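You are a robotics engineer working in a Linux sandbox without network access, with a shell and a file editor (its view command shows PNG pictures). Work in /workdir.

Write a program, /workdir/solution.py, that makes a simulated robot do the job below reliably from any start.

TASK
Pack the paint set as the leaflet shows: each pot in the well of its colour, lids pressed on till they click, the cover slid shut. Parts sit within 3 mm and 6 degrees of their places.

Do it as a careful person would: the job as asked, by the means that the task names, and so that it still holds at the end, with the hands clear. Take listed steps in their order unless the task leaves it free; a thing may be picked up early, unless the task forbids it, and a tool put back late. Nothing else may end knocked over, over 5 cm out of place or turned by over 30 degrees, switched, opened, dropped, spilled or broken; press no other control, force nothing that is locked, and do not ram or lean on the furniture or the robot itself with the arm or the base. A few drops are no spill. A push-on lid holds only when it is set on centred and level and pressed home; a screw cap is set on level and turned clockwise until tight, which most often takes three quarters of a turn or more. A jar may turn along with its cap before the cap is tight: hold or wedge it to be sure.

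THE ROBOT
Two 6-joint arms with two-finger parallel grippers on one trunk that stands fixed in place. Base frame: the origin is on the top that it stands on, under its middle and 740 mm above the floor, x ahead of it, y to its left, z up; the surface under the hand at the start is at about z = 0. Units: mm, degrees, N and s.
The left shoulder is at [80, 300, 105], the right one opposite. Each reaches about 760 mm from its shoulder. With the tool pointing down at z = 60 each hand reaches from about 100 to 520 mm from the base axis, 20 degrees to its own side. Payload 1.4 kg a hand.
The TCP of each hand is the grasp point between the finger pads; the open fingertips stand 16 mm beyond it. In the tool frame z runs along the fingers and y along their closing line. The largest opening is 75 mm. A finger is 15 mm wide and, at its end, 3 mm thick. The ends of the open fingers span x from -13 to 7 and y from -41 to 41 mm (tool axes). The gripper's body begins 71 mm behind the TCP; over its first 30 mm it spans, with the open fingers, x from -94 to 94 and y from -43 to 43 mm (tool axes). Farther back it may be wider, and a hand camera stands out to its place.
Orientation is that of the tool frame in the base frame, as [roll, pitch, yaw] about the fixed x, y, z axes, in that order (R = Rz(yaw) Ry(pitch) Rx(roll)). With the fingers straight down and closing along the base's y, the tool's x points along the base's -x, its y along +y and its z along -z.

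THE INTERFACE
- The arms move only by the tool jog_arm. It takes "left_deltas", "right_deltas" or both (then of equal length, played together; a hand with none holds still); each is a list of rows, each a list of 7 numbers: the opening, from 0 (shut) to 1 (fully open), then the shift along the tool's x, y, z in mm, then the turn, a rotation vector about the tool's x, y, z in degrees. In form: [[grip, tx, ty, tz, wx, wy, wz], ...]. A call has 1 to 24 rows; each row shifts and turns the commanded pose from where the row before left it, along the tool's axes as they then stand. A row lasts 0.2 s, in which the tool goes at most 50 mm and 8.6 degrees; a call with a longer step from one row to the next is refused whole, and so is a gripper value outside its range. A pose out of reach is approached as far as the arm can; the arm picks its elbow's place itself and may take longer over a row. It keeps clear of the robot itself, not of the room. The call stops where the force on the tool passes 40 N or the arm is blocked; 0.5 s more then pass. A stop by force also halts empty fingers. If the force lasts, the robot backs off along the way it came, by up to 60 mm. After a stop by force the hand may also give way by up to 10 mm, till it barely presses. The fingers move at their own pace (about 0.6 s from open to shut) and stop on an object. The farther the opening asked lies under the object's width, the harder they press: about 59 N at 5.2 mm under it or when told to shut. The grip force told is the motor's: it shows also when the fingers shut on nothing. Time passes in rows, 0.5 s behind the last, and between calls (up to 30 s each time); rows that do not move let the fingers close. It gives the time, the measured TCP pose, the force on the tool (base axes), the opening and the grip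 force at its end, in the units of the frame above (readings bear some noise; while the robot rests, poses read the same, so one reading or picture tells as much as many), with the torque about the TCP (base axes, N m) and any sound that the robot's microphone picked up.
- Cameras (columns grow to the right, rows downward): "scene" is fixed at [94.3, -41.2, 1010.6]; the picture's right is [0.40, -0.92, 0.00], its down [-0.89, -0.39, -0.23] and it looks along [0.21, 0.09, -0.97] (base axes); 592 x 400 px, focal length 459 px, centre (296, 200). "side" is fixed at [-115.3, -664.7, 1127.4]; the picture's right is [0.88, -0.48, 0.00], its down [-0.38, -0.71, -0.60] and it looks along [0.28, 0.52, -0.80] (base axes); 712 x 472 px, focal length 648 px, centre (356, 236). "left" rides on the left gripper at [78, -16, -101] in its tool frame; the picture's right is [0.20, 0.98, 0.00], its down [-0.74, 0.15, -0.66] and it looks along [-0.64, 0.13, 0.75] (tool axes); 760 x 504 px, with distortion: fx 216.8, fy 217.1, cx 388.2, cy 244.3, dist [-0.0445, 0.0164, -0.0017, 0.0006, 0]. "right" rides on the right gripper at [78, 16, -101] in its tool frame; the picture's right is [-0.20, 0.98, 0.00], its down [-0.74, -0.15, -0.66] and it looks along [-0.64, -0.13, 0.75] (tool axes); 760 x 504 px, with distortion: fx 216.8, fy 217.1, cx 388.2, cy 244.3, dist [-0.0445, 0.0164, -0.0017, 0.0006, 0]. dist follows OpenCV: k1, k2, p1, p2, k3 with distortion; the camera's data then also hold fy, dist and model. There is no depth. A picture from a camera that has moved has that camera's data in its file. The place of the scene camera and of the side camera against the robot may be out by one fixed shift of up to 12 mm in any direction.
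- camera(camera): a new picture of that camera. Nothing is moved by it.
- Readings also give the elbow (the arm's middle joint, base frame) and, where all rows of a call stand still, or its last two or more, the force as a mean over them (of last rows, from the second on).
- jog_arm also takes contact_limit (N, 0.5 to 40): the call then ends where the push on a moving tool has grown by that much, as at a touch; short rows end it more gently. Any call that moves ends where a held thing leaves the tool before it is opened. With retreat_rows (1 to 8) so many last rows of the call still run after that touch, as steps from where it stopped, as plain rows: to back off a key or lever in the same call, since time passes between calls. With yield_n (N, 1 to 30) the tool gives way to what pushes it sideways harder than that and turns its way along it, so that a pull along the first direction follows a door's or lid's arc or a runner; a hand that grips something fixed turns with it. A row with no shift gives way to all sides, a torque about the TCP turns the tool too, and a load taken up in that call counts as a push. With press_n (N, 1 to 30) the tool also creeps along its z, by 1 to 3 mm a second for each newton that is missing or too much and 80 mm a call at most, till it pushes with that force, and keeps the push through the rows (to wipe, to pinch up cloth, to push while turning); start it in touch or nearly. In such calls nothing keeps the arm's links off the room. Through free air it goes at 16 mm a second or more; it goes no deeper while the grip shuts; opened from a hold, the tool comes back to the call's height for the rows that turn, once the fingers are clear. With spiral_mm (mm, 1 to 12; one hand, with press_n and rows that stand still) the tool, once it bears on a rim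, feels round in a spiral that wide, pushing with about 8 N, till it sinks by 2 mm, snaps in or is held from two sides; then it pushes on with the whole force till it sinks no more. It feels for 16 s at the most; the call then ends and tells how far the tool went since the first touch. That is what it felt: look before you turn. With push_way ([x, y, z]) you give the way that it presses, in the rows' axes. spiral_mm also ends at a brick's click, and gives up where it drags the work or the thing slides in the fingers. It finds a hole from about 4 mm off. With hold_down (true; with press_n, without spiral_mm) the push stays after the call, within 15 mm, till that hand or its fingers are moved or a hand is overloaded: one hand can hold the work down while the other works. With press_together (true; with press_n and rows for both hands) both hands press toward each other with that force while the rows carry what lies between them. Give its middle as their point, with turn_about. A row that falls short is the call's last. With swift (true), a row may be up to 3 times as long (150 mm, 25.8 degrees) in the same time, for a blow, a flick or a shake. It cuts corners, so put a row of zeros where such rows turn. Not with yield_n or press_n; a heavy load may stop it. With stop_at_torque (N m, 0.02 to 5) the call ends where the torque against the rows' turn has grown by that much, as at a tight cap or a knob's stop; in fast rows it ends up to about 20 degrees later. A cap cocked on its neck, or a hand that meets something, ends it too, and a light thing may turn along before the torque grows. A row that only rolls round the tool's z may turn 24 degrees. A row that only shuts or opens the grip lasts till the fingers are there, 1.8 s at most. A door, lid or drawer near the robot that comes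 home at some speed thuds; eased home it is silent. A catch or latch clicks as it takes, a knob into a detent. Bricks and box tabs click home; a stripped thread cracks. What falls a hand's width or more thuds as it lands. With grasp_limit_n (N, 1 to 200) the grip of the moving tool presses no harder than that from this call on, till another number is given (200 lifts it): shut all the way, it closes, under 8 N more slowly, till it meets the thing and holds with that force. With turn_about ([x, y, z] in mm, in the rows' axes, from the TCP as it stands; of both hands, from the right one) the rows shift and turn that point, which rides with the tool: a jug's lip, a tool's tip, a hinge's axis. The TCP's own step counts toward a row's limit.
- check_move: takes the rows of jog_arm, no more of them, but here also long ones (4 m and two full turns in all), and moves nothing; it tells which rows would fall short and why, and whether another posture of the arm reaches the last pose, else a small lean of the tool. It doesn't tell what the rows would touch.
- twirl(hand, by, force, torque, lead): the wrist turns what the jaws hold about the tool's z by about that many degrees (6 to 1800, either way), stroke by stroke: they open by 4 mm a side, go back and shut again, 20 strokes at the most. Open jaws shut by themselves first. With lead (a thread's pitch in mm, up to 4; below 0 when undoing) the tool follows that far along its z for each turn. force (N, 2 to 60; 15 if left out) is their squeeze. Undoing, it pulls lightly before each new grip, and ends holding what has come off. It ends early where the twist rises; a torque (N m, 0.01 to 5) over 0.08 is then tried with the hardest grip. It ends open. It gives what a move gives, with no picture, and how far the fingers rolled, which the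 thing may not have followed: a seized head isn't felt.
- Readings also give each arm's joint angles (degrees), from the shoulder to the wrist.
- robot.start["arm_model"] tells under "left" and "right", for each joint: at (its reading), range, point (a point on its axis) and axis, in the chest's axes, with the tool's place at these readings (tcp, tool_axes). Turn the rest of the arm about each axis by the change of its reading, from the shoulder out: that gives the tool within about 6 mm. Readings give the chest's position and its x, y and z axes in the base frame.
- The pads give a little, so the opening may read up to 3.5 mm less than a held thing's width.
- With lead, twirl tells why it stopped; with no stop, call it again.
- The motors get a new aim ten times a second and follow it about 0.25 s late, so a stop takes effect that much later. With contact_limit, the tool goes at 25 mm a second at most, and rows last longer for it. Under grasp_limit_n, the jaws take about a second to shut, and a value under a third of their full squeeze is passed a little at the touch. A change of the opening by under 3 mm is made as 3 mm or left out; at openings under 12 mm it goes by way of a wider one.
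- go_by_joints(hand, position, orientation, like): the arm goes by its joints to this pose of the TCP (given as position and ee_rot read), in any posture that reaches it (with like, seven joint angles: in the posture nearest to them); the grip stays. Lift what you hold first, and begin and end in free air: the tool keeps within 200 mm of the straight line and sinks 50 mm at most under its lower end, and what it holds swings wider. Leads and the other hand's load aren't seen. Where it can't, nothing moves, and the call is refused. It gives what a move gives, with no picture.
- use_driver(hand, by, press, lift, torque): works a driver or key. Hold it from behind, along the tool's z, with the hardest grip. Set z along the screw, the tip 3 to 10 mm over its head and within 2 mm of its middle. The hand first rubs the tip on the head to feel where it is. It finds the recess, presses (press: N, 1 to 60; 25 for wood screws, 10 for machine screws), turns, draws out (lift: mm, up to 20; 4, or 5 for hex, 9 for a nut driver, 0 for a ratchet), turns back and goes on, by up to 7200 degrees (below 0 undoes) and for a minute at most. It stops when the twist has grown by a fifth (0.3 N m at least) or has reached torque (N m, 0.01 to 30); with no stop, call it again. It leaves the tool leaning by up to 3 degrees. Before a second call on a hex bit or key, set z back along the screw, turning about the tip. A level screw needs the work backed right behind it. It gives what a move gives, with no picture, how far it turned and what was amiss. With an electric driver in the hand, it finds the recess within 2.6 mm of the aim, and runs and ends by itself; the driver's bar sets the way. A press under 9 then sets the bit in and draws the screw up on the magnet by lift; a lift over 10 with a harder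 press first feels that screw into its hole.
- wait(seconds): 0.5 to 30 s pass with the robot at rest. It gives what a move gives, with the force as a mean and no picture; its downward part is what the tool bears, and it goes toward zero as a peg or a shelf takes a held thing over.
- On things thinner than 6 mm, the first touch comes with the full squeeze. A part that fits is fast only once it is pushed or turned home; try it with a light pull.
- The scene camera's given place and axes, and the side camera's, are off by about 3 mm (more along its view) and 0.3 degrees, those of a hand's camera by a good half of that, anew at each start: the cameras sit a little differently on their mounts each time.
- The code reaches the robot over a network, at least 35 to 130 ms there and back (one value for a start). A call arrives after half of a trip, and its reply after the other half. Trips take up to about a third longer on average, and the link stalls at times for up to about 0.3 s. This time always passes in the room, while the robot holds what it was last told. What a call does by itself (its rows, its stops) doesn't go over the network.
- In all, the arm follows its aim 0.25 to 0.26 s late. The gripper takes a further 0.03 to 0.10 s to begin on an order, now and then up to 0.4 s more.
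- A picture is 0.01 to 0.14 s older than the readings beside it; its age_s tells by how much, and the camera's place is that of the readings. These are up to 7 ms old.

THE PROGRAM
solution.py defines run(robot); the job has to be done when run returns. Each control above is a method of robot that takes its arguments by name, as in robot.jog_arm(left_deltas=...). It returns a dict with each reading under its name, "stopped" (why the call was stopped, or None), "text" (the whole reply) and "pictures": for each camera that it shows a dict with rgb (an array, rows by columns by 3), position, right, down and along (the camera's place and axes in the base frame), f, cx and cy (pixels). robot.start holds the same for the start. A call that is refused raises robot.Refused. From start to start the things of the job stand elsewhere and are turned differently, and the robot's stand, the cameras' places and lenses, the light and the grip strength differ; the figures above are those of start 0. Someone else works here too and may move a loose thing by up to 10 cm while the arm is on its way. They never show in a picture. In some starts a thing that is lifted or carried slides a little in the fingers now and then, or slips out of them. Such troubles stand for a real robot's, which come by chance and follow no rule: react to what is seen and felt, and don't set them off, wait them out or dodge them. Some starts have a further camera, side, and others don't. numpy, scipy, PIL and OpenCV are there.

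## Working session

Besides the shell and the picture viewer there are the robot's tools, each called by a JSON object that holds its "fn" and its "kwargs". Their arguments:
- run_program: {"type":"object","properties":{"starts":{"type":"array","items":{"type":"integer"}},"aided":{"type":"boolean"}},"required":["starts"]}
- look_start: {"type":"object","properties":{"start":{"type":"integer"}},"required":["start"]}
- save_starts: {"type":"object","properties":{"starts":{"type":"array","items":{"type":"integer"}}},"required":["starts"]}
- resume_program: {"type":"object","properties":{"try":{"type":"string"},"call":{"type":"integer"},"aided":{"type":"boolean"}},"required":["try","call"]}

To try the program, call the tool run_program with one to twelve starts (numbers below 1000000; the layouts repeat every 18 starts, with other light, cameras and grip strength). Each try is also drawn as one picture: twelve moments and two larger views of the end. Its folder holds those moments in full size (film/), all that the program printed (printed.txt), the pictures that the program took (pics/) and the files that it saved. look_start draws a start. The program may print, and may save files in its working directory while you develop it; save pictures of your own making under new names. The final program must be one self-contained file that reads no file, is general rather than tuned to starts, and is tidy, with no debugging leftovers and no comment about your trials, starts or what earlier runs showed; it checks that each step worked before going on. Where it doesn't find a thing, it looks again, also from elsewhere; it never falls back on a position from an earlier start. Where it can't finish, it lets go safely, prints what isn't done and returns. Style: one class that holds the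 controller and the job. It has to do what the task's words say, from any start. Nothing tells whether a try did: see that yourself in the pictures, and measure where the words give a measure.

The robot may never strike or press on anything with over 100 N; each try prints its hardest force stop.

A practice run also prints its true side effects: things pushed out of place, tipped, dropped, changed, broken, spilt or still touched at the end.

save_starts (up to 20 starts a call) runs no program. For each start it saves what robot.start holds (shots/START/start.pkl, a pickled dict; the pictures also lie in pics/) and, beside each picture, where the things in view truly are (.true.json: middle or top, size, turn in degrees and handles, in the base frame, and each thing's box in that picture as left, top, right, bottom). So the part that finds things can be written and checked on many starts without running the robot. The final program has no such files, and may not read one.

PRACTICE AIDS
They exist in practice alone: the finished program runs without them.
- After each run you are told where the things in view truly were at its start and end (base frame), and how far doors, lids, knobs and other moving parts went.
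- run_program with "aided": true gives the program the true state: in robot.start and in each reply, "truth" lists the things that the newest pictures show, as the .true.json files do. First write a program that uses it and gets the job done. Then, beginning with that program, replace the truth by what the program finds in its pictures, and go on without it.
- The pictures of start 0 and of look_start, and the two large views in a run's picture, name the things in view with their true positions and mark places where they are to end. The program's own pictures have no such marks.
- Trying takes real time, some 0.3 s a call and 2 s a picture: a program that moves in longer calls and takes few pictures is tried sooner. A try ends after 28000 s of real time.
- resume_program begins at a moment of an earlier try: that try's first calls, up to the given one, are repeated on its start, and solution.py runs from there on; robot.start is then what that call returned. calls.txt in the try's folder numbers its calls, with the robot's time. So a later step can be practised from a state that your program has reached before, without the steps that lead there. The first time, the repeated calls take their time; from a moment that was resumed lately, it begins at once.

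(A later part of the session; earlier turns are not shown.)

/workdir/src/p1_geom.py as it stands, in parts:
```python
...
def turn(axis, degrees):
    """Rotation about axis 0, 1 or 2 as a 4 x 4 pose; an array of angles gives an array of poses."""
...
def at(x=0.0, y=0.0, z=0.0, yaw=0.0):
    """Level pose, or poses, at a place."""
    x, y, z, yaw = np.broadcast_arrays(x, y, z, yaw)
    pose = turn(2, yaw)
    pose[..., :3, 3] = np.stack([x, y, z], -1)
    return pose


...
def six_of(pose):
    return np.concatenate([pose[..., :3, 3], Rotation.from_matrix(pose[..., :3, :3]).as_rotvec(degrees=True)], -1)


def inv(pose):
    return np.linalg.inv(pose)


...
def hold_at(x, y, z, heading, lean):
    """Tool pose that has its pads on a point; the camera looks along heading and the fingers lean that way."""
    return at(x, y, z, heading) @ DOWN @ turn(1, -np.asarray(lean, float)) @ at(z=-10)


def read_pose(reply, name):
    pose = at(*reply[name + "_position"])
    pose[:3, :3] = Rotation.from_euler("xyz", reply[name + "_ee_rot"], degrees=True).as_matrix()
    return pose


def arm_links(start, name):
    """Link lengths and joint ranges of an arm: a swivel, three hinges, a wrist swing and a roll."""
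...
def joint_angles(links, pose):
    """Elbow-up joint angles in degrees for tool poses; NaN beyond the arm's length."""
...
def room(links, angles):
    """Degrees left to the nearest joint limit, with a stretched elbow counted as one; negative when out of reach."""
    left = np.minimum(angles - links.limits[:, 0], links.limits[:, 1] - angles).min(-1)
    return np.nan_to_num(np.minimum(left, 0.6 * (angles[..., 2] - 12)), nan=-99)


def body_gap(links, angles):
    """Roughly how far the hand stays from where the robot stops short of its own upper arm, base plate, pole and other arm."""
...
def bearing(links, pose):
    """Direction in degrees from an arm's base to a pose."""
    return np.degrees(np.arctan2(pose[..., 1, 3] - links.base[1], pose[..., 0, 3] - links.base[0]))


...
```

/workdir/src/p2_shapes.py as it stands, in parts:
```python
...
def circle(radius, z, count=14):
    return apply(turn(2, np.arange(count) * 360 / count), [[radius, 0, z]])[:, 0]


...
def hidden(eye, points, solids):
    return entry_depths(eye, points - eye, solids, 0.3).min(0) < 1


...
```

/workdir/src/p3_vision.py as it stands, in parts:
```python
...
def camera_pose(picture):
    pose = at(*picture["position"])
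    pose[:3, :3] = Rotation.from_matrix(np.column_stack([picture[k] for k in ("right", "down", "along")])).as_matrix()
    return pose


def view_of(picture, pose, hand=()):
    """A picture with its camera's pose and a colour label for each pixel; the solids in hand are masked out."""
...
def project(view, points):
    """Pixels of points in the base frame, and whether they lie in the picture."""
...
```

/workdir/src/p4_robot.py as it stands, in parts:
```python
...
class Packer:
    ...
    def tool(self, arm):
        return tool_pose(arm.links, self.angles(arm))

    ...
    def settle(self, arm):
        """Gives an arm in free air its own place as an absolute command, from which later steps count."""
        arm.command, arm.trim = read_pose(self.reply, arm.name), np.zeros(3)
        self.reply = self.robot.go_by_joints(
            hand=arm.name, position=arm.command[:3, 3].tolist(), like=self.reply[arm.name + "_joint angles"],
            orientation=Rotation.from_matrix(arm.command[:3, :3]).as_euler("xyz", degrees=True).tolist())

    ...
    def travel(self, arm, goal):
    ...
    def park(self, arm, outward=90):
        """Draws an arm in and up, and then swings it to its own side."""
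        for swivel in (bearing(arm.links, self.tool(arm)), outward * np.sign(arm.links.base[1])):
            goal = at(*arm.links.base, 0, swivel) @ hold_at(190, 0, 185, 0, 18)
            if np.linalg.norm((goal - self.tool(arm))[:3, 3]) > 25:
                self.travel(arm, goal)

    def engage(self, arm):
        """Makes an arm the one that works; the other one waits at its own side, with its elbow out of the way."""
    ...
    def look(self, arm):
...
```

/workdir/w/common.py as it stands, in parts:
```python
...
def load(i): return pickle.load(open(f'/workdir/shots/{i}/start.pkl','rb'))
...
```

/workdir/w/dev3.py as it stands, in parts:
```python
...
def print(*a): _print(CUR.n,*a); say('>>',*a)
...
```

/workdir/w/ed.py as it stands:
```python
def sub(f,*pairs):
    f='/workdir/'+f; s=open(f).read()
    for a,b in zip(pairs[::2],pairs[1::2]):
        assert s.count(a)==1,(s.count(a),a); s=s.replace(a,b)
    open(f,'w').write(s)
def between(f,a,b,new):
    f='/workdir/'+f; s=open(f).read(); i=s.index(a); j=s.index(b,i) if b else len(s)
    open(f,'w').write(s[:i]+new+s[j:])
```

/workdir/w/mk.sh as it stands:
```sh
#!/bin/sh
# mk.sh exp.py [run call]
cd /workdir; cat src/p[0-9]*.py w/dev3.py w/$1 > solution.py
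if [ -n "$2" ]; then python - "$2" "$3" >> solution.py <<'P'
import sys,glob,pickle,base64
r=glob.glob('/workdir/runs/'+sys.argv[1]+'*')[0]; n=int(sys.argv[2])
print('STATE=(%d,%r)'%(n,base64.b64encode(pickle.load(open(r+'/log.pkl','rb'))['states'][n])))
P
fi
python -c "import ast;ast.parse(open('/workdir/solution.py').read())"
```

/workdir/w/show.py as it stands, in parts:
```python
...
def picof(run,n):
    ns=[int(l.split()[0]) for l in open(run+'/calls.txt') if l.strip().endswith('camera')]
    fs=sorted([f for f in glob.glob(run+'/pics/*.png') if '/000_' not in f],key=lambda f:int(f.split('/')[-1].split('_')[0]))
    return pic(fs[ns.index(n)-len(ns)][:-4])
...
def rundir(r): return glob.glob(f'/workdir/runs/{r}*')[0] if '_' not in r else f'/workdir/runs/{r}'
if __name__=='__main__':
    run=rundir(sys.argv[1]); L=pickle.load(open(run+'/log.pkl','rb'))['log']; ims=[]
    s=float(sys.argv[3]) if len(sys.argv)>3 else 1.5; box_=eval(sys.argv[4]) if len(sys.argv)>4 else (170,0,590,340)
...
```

{"fn": "run_program", "kwargs": {"starts": [84,85,86,87,88,89]}}

```text
start 84: the program ran to its end; ended at 687 s after 397 calls; force stops 0; side effects: none; picture: runs/032_start84/film.png
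truly, at the start (base frame, mm): paint case middle [298.0, 76.0, 26.0], turned -84.0 degrees; long divider middle [300.0, 312.0, 14.0], turned 0.0 degrees; short divider middle [300.0, 277.0, 14.0], turned 0.0 degrees; short divider middle [300.0, 242.0, 14.0], turned 0.0 degrees; short divider middle [300.0, 207.0, 14.0], turned 0.0 degrees; paint pot middle [480.0, -97.0, 16.0], turned -177.0 degrees; paint pot middle [142.0, 193.0, 16.0], turned 157.0 degrees; paint pot middle [52.0, 110.0, 16.0], turned -88.0 degrees; paint pot middle [90.0, -102.0, 16.0], turned -45.0 degrees; chunky brush middle [473.0, 148.0, 6.0], turned -85.0 degrees; sliding cover middle [337.0, -264.0, 10.0], turned -111.0 degrees; pot lid middle [101.0, 13.0, 6.0], turned 39.0 degrees; pot lid middle [402.0, -104.0, 6.0], turned 25.0 degrees; pot lid middle [210.0, -92.0, 6.0], turned 16.0 degrees; pot lid middle [413.0, -21.0, 6.0], turned 68.0 degrees; umbrella piece middle [363.0, -506.0, 141.0], turned -70.0 degrees
truly, at the end (base frame, mm): paint case middle [300.0, 78.0, 26.0], turned -84.0 degrees; long divider middle [283.0, 77.0, 21.0], turned -84.0 degrees; short divider middle [295.0, 121.0, 21.0], turned 6.0 degrees; short divider middle [299.0, 78.0, 21.0], turned 6.0 degrees; short divider middle [304.0, 36.0, 21.0], turned 6.0 degrees; paint pot middle [313.0, 144.0, 20.0], turned -111.0 degrees; paint pot middle [318.0, 102.0, 20.0], turned 88.0 degrees; paint pot middle [322.0, 60.0, 20.0], turned -97.0 degrees; paint pot middle [326.0, 17.0, 20.0], turned -42.0 degrees; chunky brush middle [263.0, 74.0, 29.0], turned -84.0 degrees; sliding cover middle [300.0, 77.0, 54.0], turned -84.0 degrees; pot lid middle [313.0, 144.0, 35.0], turned 88.0 degrees; pot lid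 middle [326.0, 17.0, 35.0], turned 91.0 degrees; pot lid middle [318.0, 102.0, 35.0], turned 8.0 degrees; pot lid middle [322.0, 60.0, 35.0], turned 148.0 degrees; large raindrop piece middle [247.0, -505.0, 141.0], turned -105.0 degrees
289 lid of the green pot: the lid of the green pot is not where it was
301 lid of the green pot: the lid of the green pot cannot be seen between the fingers
397 The paint set is packed.
397 real 852

start 85: the program ran to its end; ended at 679 s after 420 calls; force stops 0; side effects: none; picture: runs/032_start85/film.png
truly, at the start (base frame, mm): paint case middle [349.0, 104.0, 26.0], turned -179.0 degrees; long divider middle [300.0, 312.0, 14.0], turned 0.0 degrees; short divider middle [300.0, 277.0, 14.0], turned 0.0 degrees; short divider middle [300.0, 242.0, 14.0], turned 0.0 degrees; short divider middle [300.0, 207.0, 14.0], turned 0.0 degrees; paint pot middle [213.0, -137.0, 16.0], turned 64.0 degrees; paint pot middle [241.0, 0.0, 16.0], turned -143.0 degrees; paint pot middle [487.0, -91.0, 16.0], turned -110.0 degrees; paint pot middle [74.0, -83.0, 16.0], turned -100.0 degrees; chunky brush middle [351.0, -129.0, 6.0], turned 73.0 degrees; sliding cover middle [327.0, -338.0, 10.0], turned -29.0 degrees; pot lid middle [175.0, 166.0, 6.0], turned 23.0 degrees; pot lid middle [197.0, -76.0, 6.0], turned -56.0 degrees; pot lid middle [477.0, 14.0, 6.0], turned 179.0 degrees; pot lid middle [439.0, -175.0, 6.0], turned 137.0 degrees; umbrella piece middle [363.0, -506.0, 141.0], turned -70.0 degrees
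truly, at the end (base frame, mm): paint case middle [350.0, 108.0, 26.0], turned -179.0 degrees; long divider middle [350.0, 124.0, 21.0], turned 1.0 degrees; short divider middle [393.0, 110.0, 21.0], turned -89.0 degrees; short divider middle [350.0, 109.0, 21.0], turned -89.0 degrees; short divider middle [308.0, 108.0, 21.0], turned -89.0 degrees; paint pot middle [416.0, 90.0, 20.0], turned 138.0 degrees; paint pot middle [373.0, 89.0, 20.0], turned -81.0 degrees; paint pot middle [287.0, 87.0, 20.0], turned -8.0 degrees; chunky brush middle [350.0, 146.0, 29.0], turned -179.0 degrees; sliding cover middle [349.0, 108.0, 54.0], turned 1.0 degrees; pot lid middle [416.0, 90.0, 35.0], turned 26.0 degrees; pot lid middle [373.0, 89.0, 35.0], turned 24.0 degrees; pot lid middle [287.0, 87.0, 35.0], turned 180.0 degrees; pot lid middle [330.0, 88.0, 35.0], turned 123.0 degrees; large raindrop piece middle [247.0, -505.0, 141.0], turned -105.0 degrees; umbrella piece middle [254.0, -591.0, 141.0], turned -81.0 degrees
333 lid of the blue pot: no arm can bring the lid of the blue pot to its place
378 cover: the right arm stopped short (stopped in row 4 (right hand): the held thing left the tool; the commanded pose is now the measured one)
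420 The paint set is packed.
420 real 871

start 86: the program ran to its end; ended at 1228 s after 520 calls; force stops 0; side effects: none; picture: runs/032_start86/film.png
truly, at the start (base frame, mm): paint case middle [296.0, -247.0, 26.0], turned -89.0 degrees; long divider middle [300.0, 12.0, 14.0], turned 0.0 degrees; short divider middle [300.0, -23.0, 14.0], turned 0.0 degrees; short divider middle [300.0, -58.0, 14.0], turned 0.0 degrees; short divider middle [300.0, -93.0, 14.0], turned 0.0 degrees; paint pot middle [123.0, -526.0, 16.0], turned 76.0 degrees; paint pot middle [424.0, -176.0, 16.0], turned -169.0 degrees; paint pot middle [131.0, -401.0, 16.0], turned 7.0 degrees; paint pot middle [245.0, -391.0, 16.0], turned 179.0 degrees; chunky brush middle [118.0, -127.0, 6.0], turned -112.0 degrees; sliding cover middle [386.0, -612.0, 10.0], turned -77.0 degrees; pot lid middle [141.0, -306.0, 6.0], turned 113.0 degrees; pot lid middle [132.0, -184.0, 6.0], turned -63.0 degrees; pot lid middle [329.0, -436.0, 6.0], turned -47.0 degrees; pot lid middle [409.0, -268.0, 6.0], turned 24.0 degrees; roof plate middle [325.0, 205.0, 15.0], turned -90.0 degrees
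truly, at the end (base frame, mm): paint case middle [288.0, -249.0, 26.0], turned -87.0 degrees; long divider middle [272.0, -249.0, 21.0], turned 93.0 degrees; short divider middle [285.0, -206.0, 21.0], turned 3.0 degrees; short divider middle [287.0, -249.0, 21.0], turned 3.0 degrees; short divider middle [290.0, -291.0, 21.0], turned 3.0 degrees; paint pot middle [305.0, -183.0, 20.0], turned -107.0 degrees; paint pot middle [307.0, -226.0, 20.0], turned -95.0 degrees; paint pot middle [309.0, -269.0, 20.0], turned -80.0 degrees; paint pot middle [311.0, -312.0, 20.0], turned 137.0 degrees; chunky brush middle [250.0, -249.0, 29.0], turned -87.0 degrees; sliding cover middle [386.0, -612.0, 10.0], turned -77.0 degrees; pot lid middle [141.0, -306.0, 6.0], turned 113.0 degrees; pot lid middle [309.0, -269.0, 35.0], turned 15.0 degrees; pot lid middle [307.0, -226.0, 35.0], turned -104.0 degrees; pot lid middle [305.0, -183.0, 35.0], turned -47.0 degrees; large raindrop piece middle [247.0, -805.0, 141.0], turned -105.0 degrees
325 lid of the blue pot: the lid of the blue pot is not where it was
373 lid of the blue pot: the lid of the blue pot is not where it was
420 lid of the blue pot: the lid of the blue pot is not where it was
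467 lid of the blue pot: the lid of the blue pot is not where it was
515 lid of the blue pot: the lid of the blue pot is not where it was
520 Not done: lid of the blue pot, cover
520 real 1412

start 87: the program ran to its end; ended at 623 s after 387 calls; force stops 0; side effects: none; picture: runs/032_start87/film.png
truly, at the start (base frame, mm): paint case middle [369.0, 61.0, 26.0], turned -179.0 degrees; long divider middle [300.0, 312.0, 14.0], turned 0.0 degrees; short divider middle [300.0, 277.0, 14.0], turned 0.0 degrees; short divider middle [300.0, 242.0, 14.0], turned 0.0 degrees; short divider middle [300.0, 207.0, 14.0], turned 0.0 degrees; paint pot middle [188.0, -103.0, 16.0], turned 41.0 degrees; paint pot middle [406.0, -110.0, 16.0], turned 101.0 degrees; paint pot middle [225.0, -162.0, 16.0], turned -31.0 degrees; paint pot middle [231.0, -40.0, 16.0], turned 172.0 degrees; chunky brush middle [96.0, -105.0, 6.0], turned -108.0 degrees; sliding cover middle [376.0, -296.0, 10.0], turned -4.0 degrees; pot lid middle [154.0, 145.0, 6.0], turned -61.0 degrees; pot lid middle [223.0, -221.0, 6.0], turned 135.0 degrees; pot lid middle [462.0, -117.0, 6.0], turned -118.0 degrees; pot lid middle [286.0, -173.0, 6.0], turned 24.0 degrees; umbrella piece middle [363.0, -506.0, 141.0], turned -70.0 degrees
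truly, at the end (base frame, mm): paint case middle [369.0, 62.0, 26.0], turned -179.0 degrees; long divider middle [369.0, 79.0, 21.0], turned 1.0 degrees; short divider middle [412.0, 63.0, 21.0], turned -89.0 degrees; short divider middle [369.0, 63.0, 21.0], turned -89.0 degrees; short divider middle [326.0, 62.0, 21.0], turned -89.0 degrees; paint pot middle [434.0, 43.0, 20.0], turned 117.0 degrees; paint pot middle [391.0, 42.0, 20.0], turned 133.0 degrees; paint pot middle [348.0, 42.0, 20.0], turned 41.0 degrees; paint pot middle [305.0, 42.0, 20.0], turned -123.0 degrees; chunky brush middle [370.0, 100.0, 29.0], turned -179.0 degrees; sliding cover middle [367.0, 63.0, 54.0], turned -179.0 degrees; pot lid middle [391.0, 42.0, 35.0], turned -29.0 degrees; pot lid middle [434.0, 43.0, 35.0], turned -150.0 degrees; pot lid middle [305.0, 42.0, 35.0], turned -147.0 degrees; pot lid middle [348.0, 42.0, 35.0], turned 84.0 degrees; large raindrop piece middle [247.0, -505.0, 141.0], turned -105.0 degrees
387 The paint set is packed.
387 real 829

start 88: the program ran to its end; ended at 547 s after 350 calls; force stops 0; side effects: none; picture: runs/032_start88/film.png
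truly, at the start (base frame, mm): paint case middle [299.0, -30.0, 26.0], turned -88.0 degrees; long divider middle [300.0, 212.0, 14.0], turned 0.0 degrees; short divider middle [300.0, 177.0, 14.0], turned 0.0 degrees; short divider middle [300.0, 142.0, 14.0], turned 0.0 degrees; short divider middle [300.0, 107.0, 14.0], turned 0.0 degrees; paint pot middle [110.0, 86.0, 16.0], turned 178.0 degrees; paint pot middle [492.0, -379.0, 16.0], turned -12.0 degrees; paint pot middle [480.0, -66.0, 16.0], turned -7.0 degrees; paint pot middle [184.0, -347.0, 16.0], turned 26.0 degrees; chunky brush middle [449.0, 95.0, 6.0], turned -61.0 degrees; sliding cover middle [310.0, -410.0, 10.0], turned -93.0 degrees; pot lid middle [239.0, -240.0, 6.0], turned -92.0 degrees; pot lid middle [295.0, -200.0, 6.0], turned 139.0 degrees; pot lid middle [427.0, -195.0, 6.0], turned 44.0 degrees; pot lid middle [363.0, -266.0, 6.0], turned -12.0 degrees; roof plate middle [325.0, 405.0, 15.0], turned -90.0 degrees
truly, at the end (base frame, mm): paint case middle [298.0, -29.0, 26.0], turned -88.0 degrees; long divider middle [282.0, -30.0, 21.0], turned -88.0 degrees; short divider middle [297.0, 14.0, 21.0], turned 2.0 degrees; short divider middle [298.0, -29.0, 21.0], turned 2.0 degrees; short divider middle [300.0, -72.0, 21.0], turned 2.0 degrees; paint pot middle [316.0, 37.0, 20.0], turned 164.0 degrees; paint pot middle [318.0, -6.0, 20.0], turned 95.0 degrees; paint pot middle [319.0, -49.0, 20.0], turned 53.0 degrees; paint pot middle [321.0, -93.0, 20.0], turned 178.0 degrees; chunky brush middle [261.0, -32.0, 29.0], turned -88.0 degrees; sliding cover middle [298.0, -30.0, 54.0], turned -88.0 degrees; pot lid middle [318.0, -6.0, 35.0], turned 0.0 degrees; pot lid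 middle [316.0, 37.0, 35.0], turned -160.0 degrees; pot lid middle [321.0, -93.0, 35.0], turned 121.0 degrees; pot lid middle [319.0, -49.0, 35.0], turned 81.0 degrees; large raindrop piece middle [247.0, -605.0, 141.0], turned -105.0 degrees
350 The paint set is packed.
350 real 718

start 89: the program ran to its end; ended at 1230 s after 563 calls; force stops 0; side effects: none; picture: runs/032_start89/film.png
truly, at the start (base frame, mm): paint case middle [341.0, -384.0, 26.0], turned 106.0 degrees; long divider middle [300.0, -88.0, 14.0], turned 0.0 degrees; short divider middle [300.0, -123.0, 14.0], turned 0.0 degrees; short divider middle [300.0, -158.0, 14.0], turned 0.0 degrees; short divider middle [300.0, -193.0, 14.0], turned 0.0 degrees; paint pot middle [268.0, -525.0, 16.0], turned -98.0 degrees; paint pot middle [481.0, -396.0, 16.0], turned -62.0 degrees; paint pot middle [557.0, -545.0, 16.0], turned 82.0 degrees; paint pot middle [212.0, -458.0, 16.0], turned -171.0 degrees; chunky brush middle [64.0, -544.0, 6.0], turned -74.0 degrees; sliding cover middle [239.0, -727.0, 10.0], turned -158.0 degrees; pot lid middle [141.0, -395.0, 6.0], turned 92.0 degrees; pot lid middle [471.0, -272.0, 6.0], turned 72.0 degrees; pot lid middle [216.0, -584.0, 6.0], turned 153.0 degrees; pot lid middle [444.0, -548.0, 6.0], turned 71.0 degrees; night light base middle [300.0, 285.0, 9.0], turned -90.0 degrees
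truly, at the end (base frame, mm): paint case middle [356.0, -397.0, 26.0], turned -179.0 degrees; long divider middle [355.0, -381.0, 21.0], turned 1.0 degrees; short divider middle [399.0, -396.0, 21.0], turned -89.0 degrees; short divider middle [356.0, -397.0, 21.0], turned -89.0 degrees; short divider middle [313.0, -398.0, 21.0], turned -89.0 degrees; paint pot middle [422.0, -416.0, 20.0], turned -26.0 degrees; paint pot middle [378.0, -417.0, 20.0], turned -48.0 degrees; paint pot middle [335.0, -418.0, 20.0], turned 80.0 degrees; paint pot middle [292.0, -418.0, 20.0], turned -140.0 degrees; chunky brush middle [355.0, -360.0, 29.0], turned -179.0 degrees; sliding cover middle [239.0, -727.0, 10.0], turned -158.0 degrees; pot lid middle [141.0, -395.0, 6.0], turned 92.0 degrees; pot lid middle [378.0, -417.0, 35.0], turned 72.0 degrees; pot lid middle [422.0, -416.0, 35.0], turned -147.0 degrees; pot lid middle [335.0, -418.0, 35.0], turned 102.0 degrees
368 lid of the blue pot: the lid of the blue pot is not where it was
416 lid of the blue pot: the lid of the blue pot is not where it was
463 lid of the blue pot: the lid of the blue pot is not where it was
511 lid of the blue pot: no arm can bring the lid of the blue pot to its place
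559 lid of the blue pot: no arm can bring the lid of the blue pot to its place
563 Not done: lid of the blue pot, cover
563 real 1333
```

```bash
cd /workdir; for s in 86 89; do echo "--- $s"; grep -n "locate lid\|== lid\|>>\|spot lid.*FAIL\|shift" runs/032_start$s/dev.txt | cut -d: -f2- | cut -c1-150 | head -32; done; echo --- 84; awk '$1>=270 && $1<=310' runs/032_start84/dev.txt | cut -c1-170; echo --- 85;  awk '$1>=325 && $1<=400' runs/032_start85/dev.txt | cut -c1-200
```

```text
--- 86
14   locate lid of the red pot 6 0.89 [ 418 -271    0    0]
14   locate lid of the yellow pot 6 0.89 [ 336 -441    0    0]
14   locate lid of the green pot 6 0.89 [ 137 -185    0    0]
14   locate lid of the blue pot 6 0.89 None
17   locate lid of the blue pot 7 0.89 None
19   locate lid of the blue pot 9 0.89 None
24   locate lid of the blue pot 10 0.89 None
26   locate lid of the blue pot 12 0.89 None
30   locate lid of the blue pot 13 0.89 None
32   locate lid of the blue pot 15 0.89 None
35   locate lid of the blue pot 16 0.89 None
37   locate lid of the blue pot 18 0.89 None
40   locate lid of the blue pot 19 0.89 None
42   locate lid of the blue pot 21 0.89 None
42   locate lid of the blue pot 21 0.62 [ 119 -683    0    0]
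68 shift [-3.3  3.3]
262 == lid of the red pot right lean 12 hold 0 val 0.96 from [ 415 -268    0    0] goal None case [ 288 -247    0  -88]
283 == lid of the yellow pot right lean 6 hold 0 val 0.98 from [ 333 -437    0    0] goal None case [ 287 -248    0  -88]
303 == lid of the green pot right lean 12 hold 0 val 0.83 from [ 133 -182    0    0] goal None case [ 288 -248    0  -88]
322 == lid of the blue pot right lean 18 hold 0 val 0.91 from [ 116 -680    0    0] goal None case [ 289 -247    0  -87]
325   spot lid of the blue pot FAIL 73 0.02 [ 0.8 -0.3  0.1  0.   0.   0. ] z 0.1
325 >> lid of the blue pot: the lid of the blue pot is not where it was
359   locate lid of the blue pot 16 0.89 None
361   locate lid of the blue pot 18 0.89 None
364   locate lid of the blue pot 19 0.89 None
366   locate lid of the blue pot 21 0.89 None
366   locate lid of the blue pot 21 0.62 [ 111 -675    0    0]
370 == lid of the blue pot right lean 30 hold 0 val 0.73 from [ 111 -675    0    0] goal None case [ 288 -248    0  -87]
373   spot lid of the blue pot FAIL 74 0.04 [ 0.5  7.1 -0.1 -0.  -0.  -0. ] z -0.1
373 >> lid of the blue pot: the lid of the blue pot is not where it was
406   locate lid of the blue pot 16 0.89 None
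408   locate lid of the blue pot 18 0.89 None
--- 89
12   locate lid of the red pot 4 0.89 [ 218 -587    0    0]
12   locate lid of the yellow pot 4 0.89 [ 476 -272    0    0]
12   locate lid of the green pot 4 0.89 [ 446 -552    0    0]
12   locate lid of the blue pot 4 0.89 None
14   locate lid of the blue pot 6 0.89 None
17   locate lid of the blue pot 7 0.89 None
19   locate lid of the blue pot 9 0.89 None
24   locate lid of the blue pot 10 0.89 None
26   locate lid of the blue pot 12 0.89 None
30   locate lid of the blue pot 13 0.89 None
32   locate lid of the blue pot 15 0.89 None
35   locate lid of the blue pot 16 0.89 None
37   locate lid of the blue pot 18 0.89 None
40   locate lid of the blue pot 19 0.89 None
42   locate lid of the blue pot 21 0.89 None
42   locate lid of the blue pot 21 0.62 [ 404 -273    0    0]
68 shift [ 1.7 -1.8]
305 == lid of the red pot right lean 12 hold 0 val 0.97 from [ 220 -589    0    0] goal None case [ 358 -398   -1 -179]
327 == lid of the yellow pot right lean 12 hold 0 val 0.96 from [ 477 -274    0    0] goal None case [ 357 -398   -1 -180]
347 == lid of the green pot right lean 18 hold 0 val 0.91 from [ 448 -554    0    0] goal None case [ 358 -398   -1 -179]
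366 == lid of the blue pot right lean 6 hold 0 val 0.98 from [ 405 -275    0    0] goal None case [ 359 -398    0 -179]
368   spot lid of the blue pot FAIL 73 0.26 [ 0.5  9.2 -0.   0.  -0.  -0. ] z -0.0
368 >> lid of the blue pot: the lid of the blue pot is not where it was
379   locate lid of the blue pot 4 0.89 None
381   locate lid of the blue pot 6 0.89 None
384   locate lid of the blue pot 7 0.89 None
386   locate lid of the blue pot 9 0.89 None
391   locate lid of the blue pot 10 0.89 None
393   locate lid of the blue pot 12 0.89 None
397   locate lid of the blue pot 13 0.89 None
399   locate lid of the blue pot 15 0.89 None
402   locate lid of the blue pot 16 0.89 None
--- 84
270   push [ 3.3  0.8  5.9  0.4 15.1 -0.1] F [0.0, 0.6, 4.1]
271   push [-1.5  0.4  1.7  0.6  0.2  0.1] F [0.7, -2.2, 1.9]
272   push [-1.   1.1  0.5  0.7  0.1  0.1] F [-0.2, -1.1, 12.4]
273   push [-0.4  1.2 -0.2  1.3 -0.6  0.2] F [-0.1, -0.7, 15.6]
274   !! jog_arm None snap []
274   push [ 0.   1.  -1.3  1.2 -0.7  0.2] F [-0.3, -0.3, 20.9]
277 # mark lid of the green pot
277 == lid of the green pot left lean 18 hold 0 val 0.91 from [423 -12   0   0] goal None case [302  85   0 -84]
279   spot lid of the green pot OK 69 0.92 [-5.8 -5.3 -1.  -0.4  1.2  0. ] z -1.0
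281   spot lid of the green pot FAIL 26 1.0 [-0.1 -1.1 -0.1  0.4 -1.2 -0. ] z -1.1
281   spot lid of the green pot OK 47 0.58 [ 5.1 -0.6  0.3 -0.   0.   0. ] z 0.3
282 == lid of the green pot right lean 38 hold 2 val 0.00 from [535 -76   0   0] goal None case [302  85   0 -84]
289   spot lid of the green pot FAIL 56 0.48 [ 1.2 20.6  3.1  0.3  0.3  0. ] z 3.1
289   spot lid of the green pot FAIL 74 0.28 [-1.1 10.6  2.  -0.1  0.1  0. ] z 2.0
289   spot lid of the green pot FAIL 34 0.36 [-2.3  7.6 -0.8 -0.4  0.1 -0. ] z -0.8
289   spot lid of the green pot FAIL 35 0.31 [-12.5   8.1  -3.2  -0.3   0.   -0. ] z -3.2
289   spot lid of the green pot FAIL 48 0.53 [  9.7 -19.3   1.4   0.1   0.3  -0. ] z 1.4
289 >> lid of the green pot: the lid of the green pot is not where it was
295   locate case 1 0.8 [304  87   0 -84]
295   locate cover 1 0.85 [ 341 -256    0   69]
295   locate lid of the green pot 1 0.89 [423 -12   0   0]
295   locate lid of the blue pot 1 0.89 [411 -96   0   0]
295 == lid of the green pot left lean 18 hold 0 val 0.82 from [423 -12   0   0] goal None case [304  87   0 -84]
299   spot lid of the green pot OK 68 0.94 [-5.  -5.  -1.6  0.4  0.4 -0. ] z -1.6
301   spot lid of the green pot FAIL 22 1.0 [ 0.5 -0.7 -0.3 -0.4 -0.4  0. ] z -1.9
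301   spot lid of the green pot FAIL 61 0.45 [-4.3 -0.4  0.3 -0.   0.  -0. ] z 0.3
301   spot lid of the green pot FAIL 62 0.3 [-0.4  4.  -0.4  0.1  0.1  0. ] z -0.4
301   spot lid of the green pot FAIL 74 0.3 [ 5.2  1.1  1.  -0.  -0.2  0. ] z 1.0
301   spot lid of the green pot FAIL 74 0.28 [11.1 -7.2  2.2 -0.1 -0.   0. ] z 2.2
301 >> lid of the green pot: the lid of the green pot cannot be seen between the fingers
303 == lid of the green pot right lean 18 hold 0 val 0.80 from [415 -12  -2 -45] goal None case [304  87   0 -84]
310   spot lid of the green pot OK 73 0.91 [ -6.5 -12.   -1.7  -0.2   0.4  -0. ] z -1.7
--- 85
330   spot lid of the blue pot OK 73 0.66 [-5.2 -8.4 -4.4 -0.3 -0.5 -0. ] z -4.4
332   spot lid of the blue pot FAIL 13 0.48 [-1.   1.5 -0.1  0.3  0.5  0. ] z -4.6
332   spot lid of the blue pot OK 44 0.64 [ 4.6 -2.7  0.6 -0.1  0.1  0. ] z 0.6
333 == lid of the blue pot left lean -32 hold 0 val 0.00 from [548 -44   1   0] goal None case [ 341  105   -1 -179]
333 >> lid of the blue pot: no arm can bring the lid of the blue pot to its place
340   locate case 1 0.8 [ 362  114    0 -178]
340   locate cover 1 0.85 [ 339 -332    0  151]
340   locate lid of the blue pot 1 0.89 [495  21   0   0]
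340 == lid of the blue pot left lean 24 hold 0 val 0.72 from [495  21   0   0] goal None case [ 362  114    0 -178]
344   spot lid of the blue pot OK 74 0.9 [-9.8 -2.1 -3.1  0.4 -0.2 -0. ] z -3.1
346   spot lid of the blue pot OK 73 0.84 [-0.8  0.6  1.4 -0.2  0.  -0. ] z -1.7
350   load 42 0.95 [1.2 0.3 1.8 0.2 0.  0. ] k0 [0. 6. 6.] w 31.1
352   watch [ 0.1  0.8 38.   0.1  0.5 -0.2] case 714 0.82 2.8 | load 42 0.76 [0.9 0.4 1.9 0.2 0.1 0. ] k0 [ 0. -3. -2.] w 31.1 trim [1.6 0.  1.1]
354   watch [ 5.   0.2 20.   0.4 14.5 -0.1] case 623 0.84 0.9 | load 42 0.96 [ 0.5  0.3  2.1  0.2 -0.2  0. ] k0 [0. 7. 7.] w 31.1 trim [ 0.8 -0.1  0.8]
355   push [ 5.6  1.6  8.   0.5 14.8  0.1] F [2.2, -2.1, 7.9]
356   push [-1.4 -0.9  2.4 -0.2  0.3  0.2] F [3.7, -1.8, 2.4]
357   push [ 0.3 -0.   1.4 -0.3 -0.2 -0.2] F [-2.4, 0.0, 13.6]
358   !! jog_arm None snap []
358   push [-0.5 -0.6 -0.2 -0.4 -0.5 -0.4] F [-2.6, 0.6, 19.5]
361 # mark cover
361 == cover right lean 6 hold 0 val 0.65 from [ 339 -332    0  151] goal [ 340 -120    0  -30] case [ 360  112    1 -178]
368   spot cover OK 293 0.95 [-16.9 -16.9   0.6  -0.6  -0.5  -0.1] z 0.6
368 == cover right lean 0 hold 0 val 0.73 from [ 316 -339    1  -29] goal [ 340 -120    0  -30] case [ 360  112    1 -178]
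370   spot cover OK 282 0.97 [-0.4 -0.4  1.4 -0.6 -0.8 -0.2] z 1.4
372   spot cover OK 271 0.79 [-0.4  0.8 -0.5  0.2 -0.1  0.1] z 0.9
376   load 246 0.79 [ 0.3 -0.4  0.4 -0.1 -0.2 -0.1] k0 [0. 0. 0.] w 13.1
378   !! jog_arm stopped in row 4 (right hand): the held thing left the tool; the commanded pose is now the measured one None ['stopped in row 4 (right hand): the held thing left the tool; the command
378 >> cover: the right arm stopped short (stopped in row 4 (right hand): the held thing left the tool; the commanded pose is now the measured one)
385   locate case 1 0.8 [ 362  114    0 -178]
385   locate cover 1 0.85 [ 363 -114    0  150]
385 == cover right lean 38 hold 1 val 0.65 from [ 363 -114    0  150] goal None case [ 362  114    0 -178]
389   spot cover OK 302 0.94 [17.6 17.6 -1.   0.1  0.  -0.3] z -1.0
389 == cover right lean 38 hold 1 val 0.73 from [ 339 -121   -1  149] goal None case [ 362  114    0 -178]
391   spot cover OK 302 0.95 [ 0.1  1.  -0.8  0.1 -0.  -0.2] z -0.8
393   spot cover OK 282 0.96 [-0.1 -0.2 -0.5  0.1 -0.1  0.1] z -1.2
397   load 252 0.95 [-0.   1.2  0.3  0.5 -0.2 -0.3] k0 [0. 4. 4.] w 13.1
399   spot case OK 573 0.77 [20.3  7.7 -1.1 -0.2 -0.2 -0.6] z -1.1
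399   watch [148.4  -4.8  19.5   1.   -0.3   0.5] case 574 0.76 21.9 | load 252 0.96 [-0.1  1.3  0.4  0.5 -0.2 -0.2] k0 [0. 4. 4.] w 13.1 trim [0.7 1.7 3.5]
```

```bash
cd /workdir/w; cat > ov.py <<'P'
from show import *
# ov.py run x y : all survey views with the point marked
run=rundir(sys.argv[1]); D=pickle.load(open(run+'/log.pkl','rb')); P=np.array([[float(sys.argv[2]),float(sys.argv[3]),6]]); ims=[]; lo,hi=map(int,sys.argv[4:6])
for V in D['views']:
    if not lo<=V['n']<=hi: continue
    p=picof(run,V['n']); v=view_of(p,V['pose']); px,ins=project(v,P)
    if not ins[0]: continue
    c=px[0].astype(int); r=30 if 'tool' not in V else 50
    im=cv2.getRectSubPix(np.ascontiguousarray(p['rgb'][...,::-1]),(2*r,2*r),tuple(map(float,c))); im=cv2.resize(im,(300,300),interpolation=cv2.INTER_CUBIC)
    cv2.putText(im,'%d %s %s'%(V['n'],'hand' if 'tool' in V else 'scene','HID' if hidden(v.eye,P,V['hiding'])[0] else ''),(4,16),0,.6,(0,255,0),2); cv2.circle(im,(150,150),3,(255,0,255),-1); ims.append(im)
n=6; ims+=[0*ims[0]]*(-len(ims)%n); cv2.imwrite(sys.argv[6] if len(sys.argv)>6 else 'm.png',np.vstack([np.hstack(ims[i:i+n]) for i in range(0,len(ims),n)]))
P
python ov.py 032_start86 141 -306 0 45 a.png; python ov.py 032_start89 141 -395 0 45 b.png; python -c "
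import cv2,numpy as np
cv2.imwrite('m.png',np.vstack([cv2.imread('a.png'),cv2.imread('b.png')]))"
```

```text
(no output)
```

View /workdir/w/m.png

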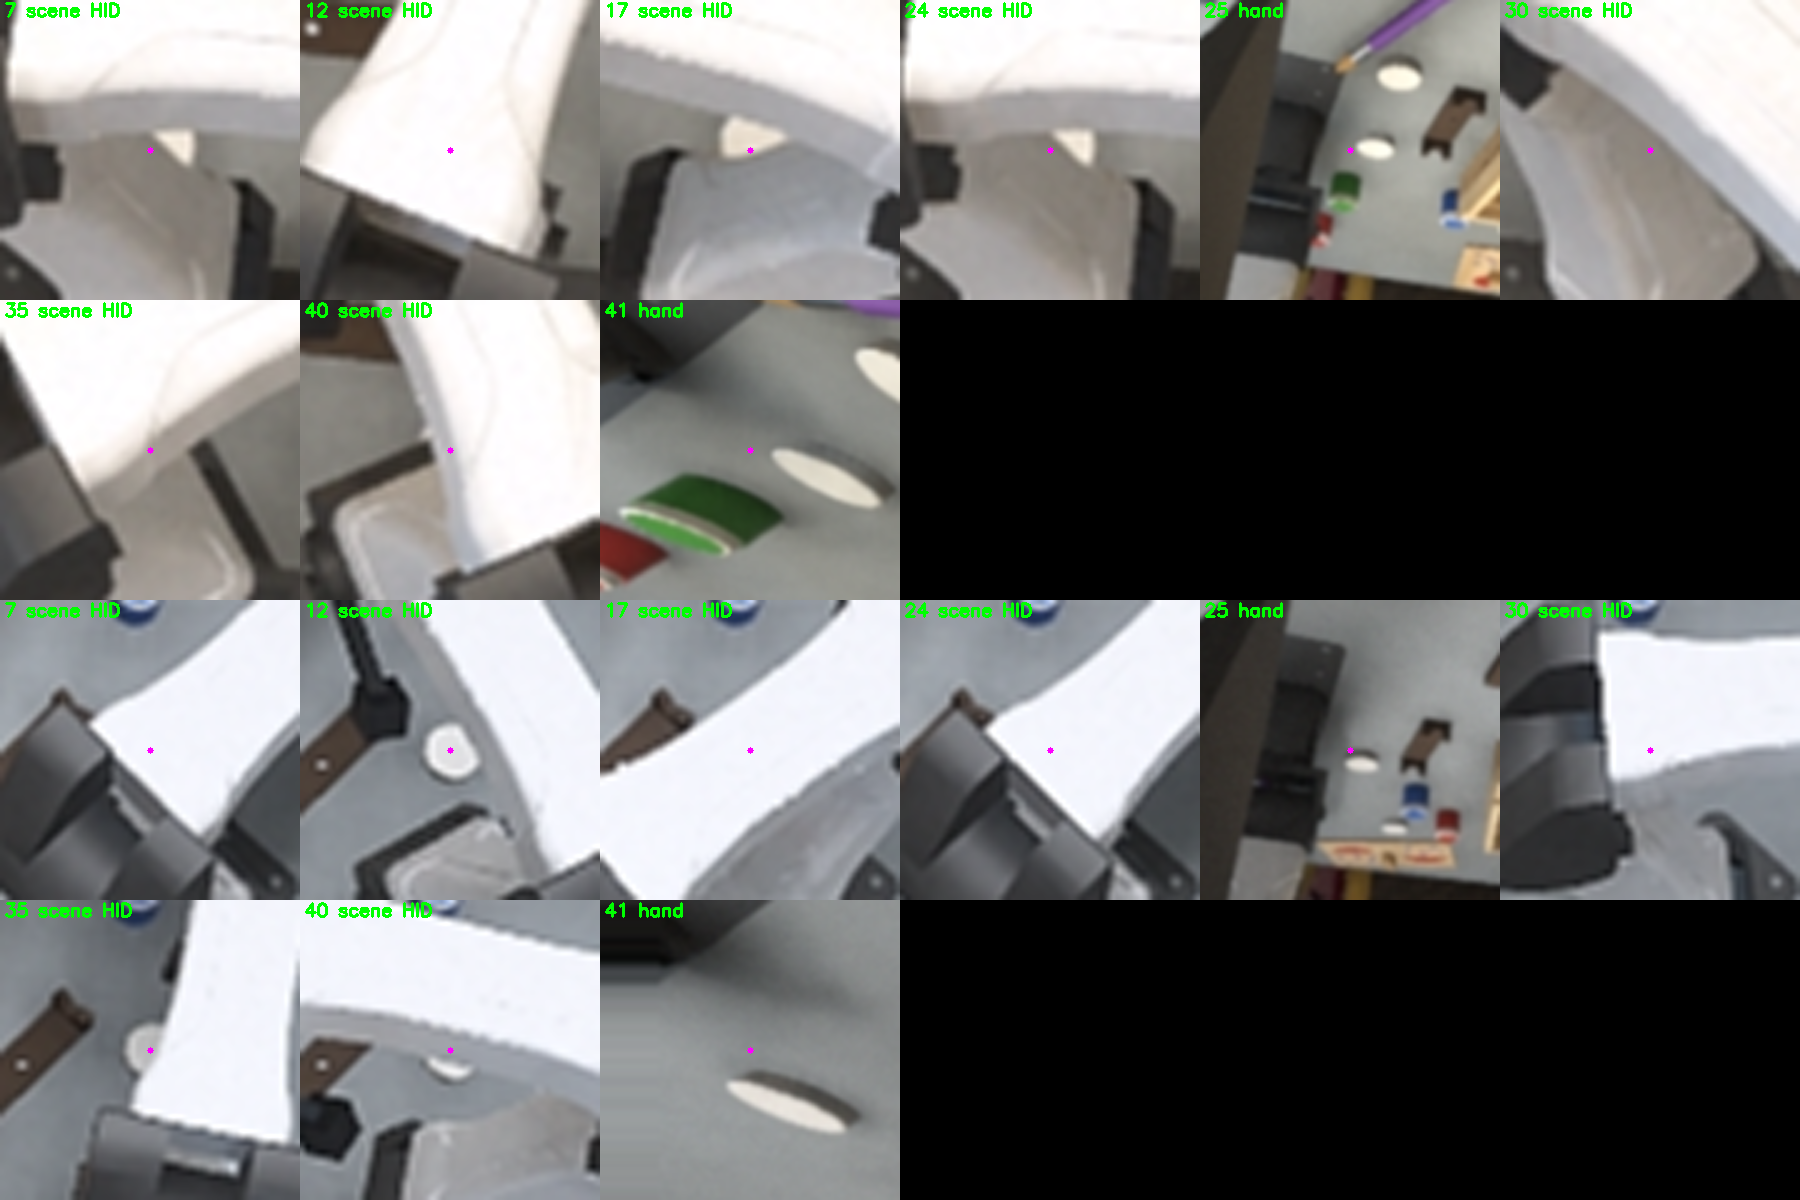

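```bash
cd /workdir/w; cat > t1.py <<'P'
from lib import *
S=load(14); L=arm_links(S,'right'); print(L.limits.round())
lens=inv(read_pose(S,'right'))@camera_pose(S['pictures']['right'])
for r,z,l in [(190,185,18),(190,185,0),(190,185,-12),(170,170,-12),(170,150,-12),(170,150,-20),(150,150,-12),(150,130,-20),(190,130,-20),(190,150,-12)]:
    p=at(*L.base,0,0)@hold_at(r,0,z,0,l); a=joint_angles(L,p); c=p@lens
    print(r,z,l,a.round(),'room %.0f gap %.0f'%(room(L,a),body_gap(L,a)),'cam',(c[:3,3]-[*L.base,0]).round(),'near %.0f'%(c[0,3]-L.base[0]+c[2,3]*np.tan(np.radians(41+l-48))))
P
python t1.py; python show.py 032_start84 279,281,301 1.2 "(120,0,640,400)"; cp m.png a.png; python show.py 032_start85 330,332,346 1.2 "(120,0,640,400)"; python -c "
import cv2,numpy as np
cv2.imwrite('m.png',np.vstack([cv2.imread('a.png'),cv2.imread('m.png')]))"
```

```text
[[-148.  173.]
 [-178.   28.]
 [ -12.  161.]
 [-164.   12.]
 [ -88.   88.]
 [-118.  118.]]
190 185 18 [   0. -113.   92.    2.   -0.   -0.] room 9 gap 52 cam [ 82.  17. 268.] near 134
190 185 0 [  0. -96.  81.  16.  -0.  -0.] room -4 gap 46 cam [112.  17. 297.] near 76
190 185 -12 [  0. -86.  74.  24.   0.  -0.] room -12 gap 37 cam [138.  17. 311.] near 30
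170 170 -12 [  0. -91.  83.  20.   0.  -0.] room -9 gap 38 cam [118.  17. 296.] near 16
170 150 -12 [  0. -91.  88.  16.   0.  -0.] room -4 gap 40 cam [118.  17. 276.] near 23
170 150 -20 [  0. -85.  84.  21.   0.  -0.] room -9 gap 37 cam [136.  17. 282.] near -8
150 150 -12 [  0. -96.  92.  16.   0.  -0.] room -4 gap 35 cam [ 98.  17. 276.] near 3
150 130 -20 [  0. -89.  93.  16.   0.  -0.] room -4 gap 34 cam [116.  17. 262.] near -18
190 130 -20 [  0. -80.  84.  17.   0.  -0.] room -5 gap 42 cam [156.  17. 262.] near 22
190 150 -12 [  0. -87.  83.  16.   0.  -0.] room -4 gap 44 cam [138.  17. 276.] near 43
```

View /workdir/w/m.png

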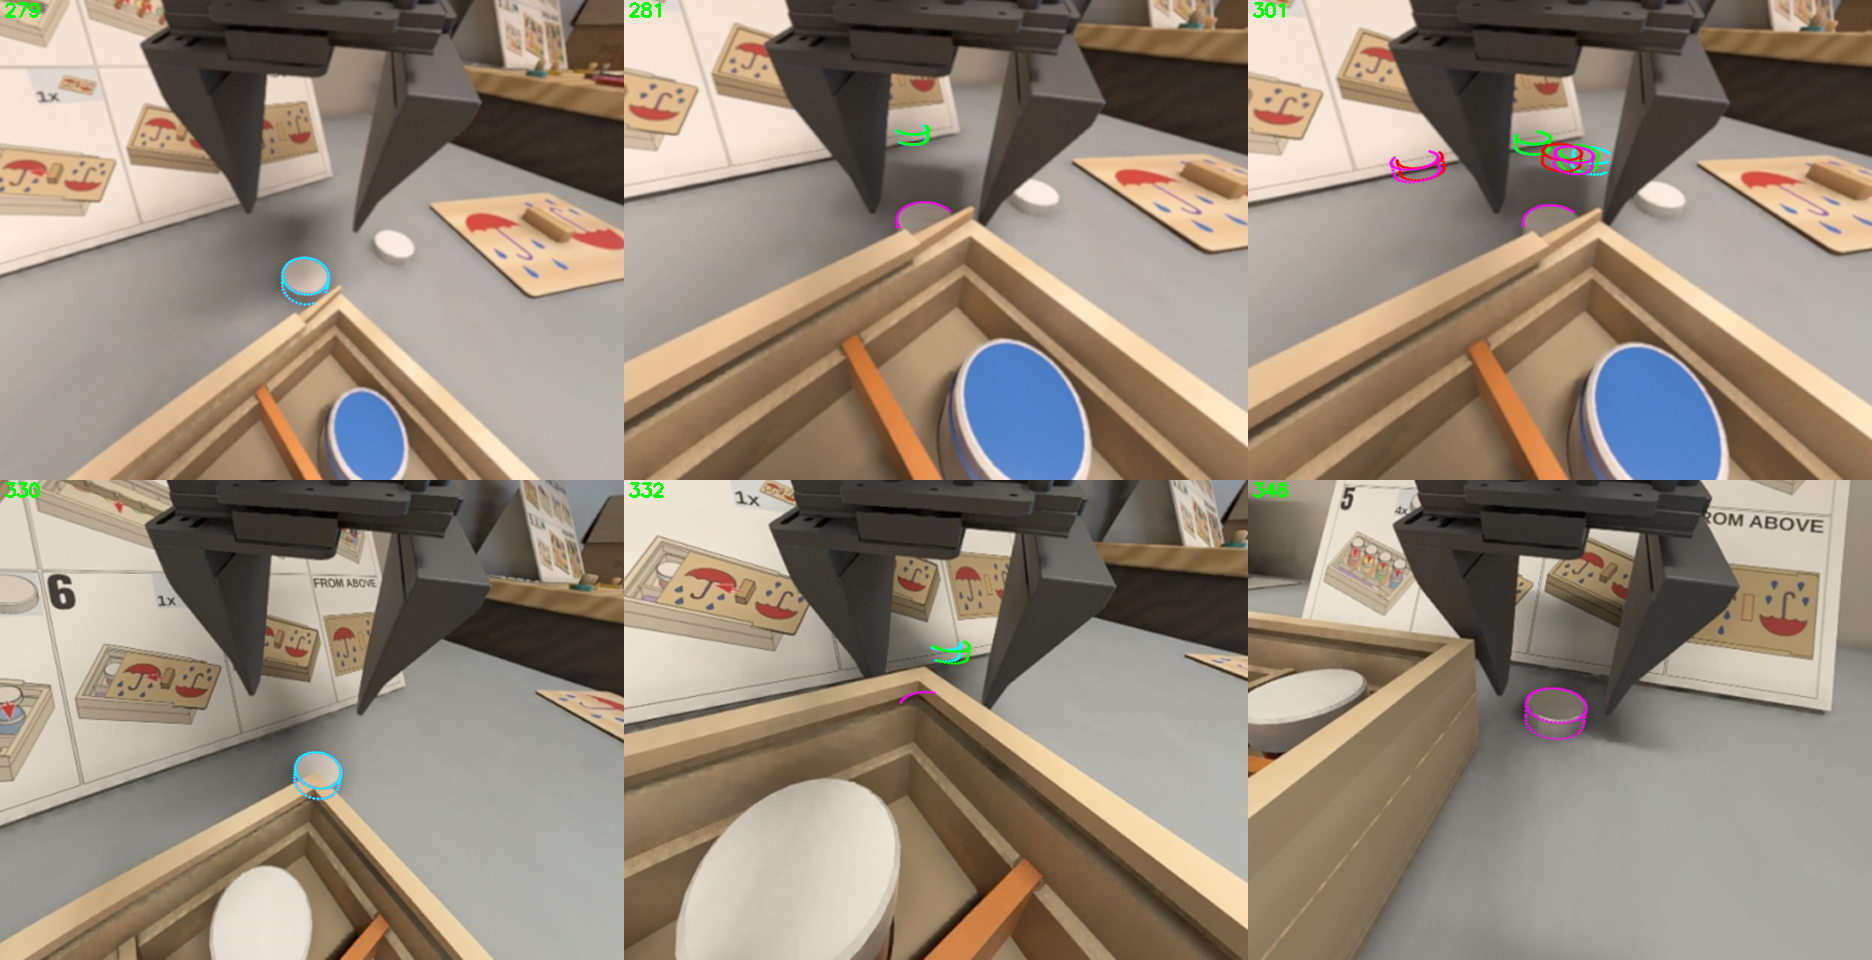

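```bash
cd /workdir/w; grep -h "shift\|locate case" ../runs/032*/dev.txt | head -20; cat > e8.py <<'P'
from ed import *
f='src/p4_robot.py'
between(f,'    def park(','    def engage(','''    def park(self, arm, outward=90, roll=0):
        """Draws an arm in and up, and then swings it to its own side; a roll turns its camera sideways."""
        side = np.sign(arm.links.base[1])
        for swivel, turned in ((bearing(arm.links, self.tool(arm)), 0), (outward * side, roll * side)):
            goal = at(*arm.links.base, 0, swivel) @ hold_at(190, 0, 185, 0, 18) @ turn(2, turned)
            if np.linalg.norm(six_of(inv(self.tool(arm)) @ goal)) > 25:
                self.travel(arm, goal)

''')
P
python e8.py; cat > exp20.py <<'P'
def main(s):
    for a in s.arms: s.settle(a)
    for l,r,roll in ((15,15,0),(15,15,100),(15,15,-100),(90,90,100),(90,90,-100),(-60,90,0),(90,-60,0)):
        sw=(l,r)
        for arm in sorted(s.arms,key=lambda arm:-sw[arm.side]): s.park(arm,sw[arm.side],roll)
        for a in s.arms: s.look(a)
P
cd ..; sh w/mk.sh exp20.py
```

```text
7   locate case 1 0.8 [291  72   0 -84]
31   locate case 1 0.8 [291  72   0 -84]
31 shift [12.2 12.7]
295   locate case 1 0.8 [304  87   0 -84]
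7   locate case 1 0.8 [ 352  102    0 -179]
31   locate case 1 0.8 [ 352  102    0 -179]
31 shift [8.7 8. ]
340   locate case 1 0.8 [ 362  114    0 -178]
385   locate case 1 0.8 [ 362  114    0 -178]
7   locate case 1 0.8 [ 299 -250    0  -89]
68   locate case 1 0.8 [ 299 -250    0  -89]
68 shift [-3.3  3.3]
331   locate case 1 0.8 None
333   locate case 3 0.8 None
336   locate case 4 0.8 None
338   locate case 6 0.8 None
341   locate case 7 0.8 None
343   locate case 9 0.8 None
348   locate case 10 0.8 None
350   locate case 12 0.8 None
```

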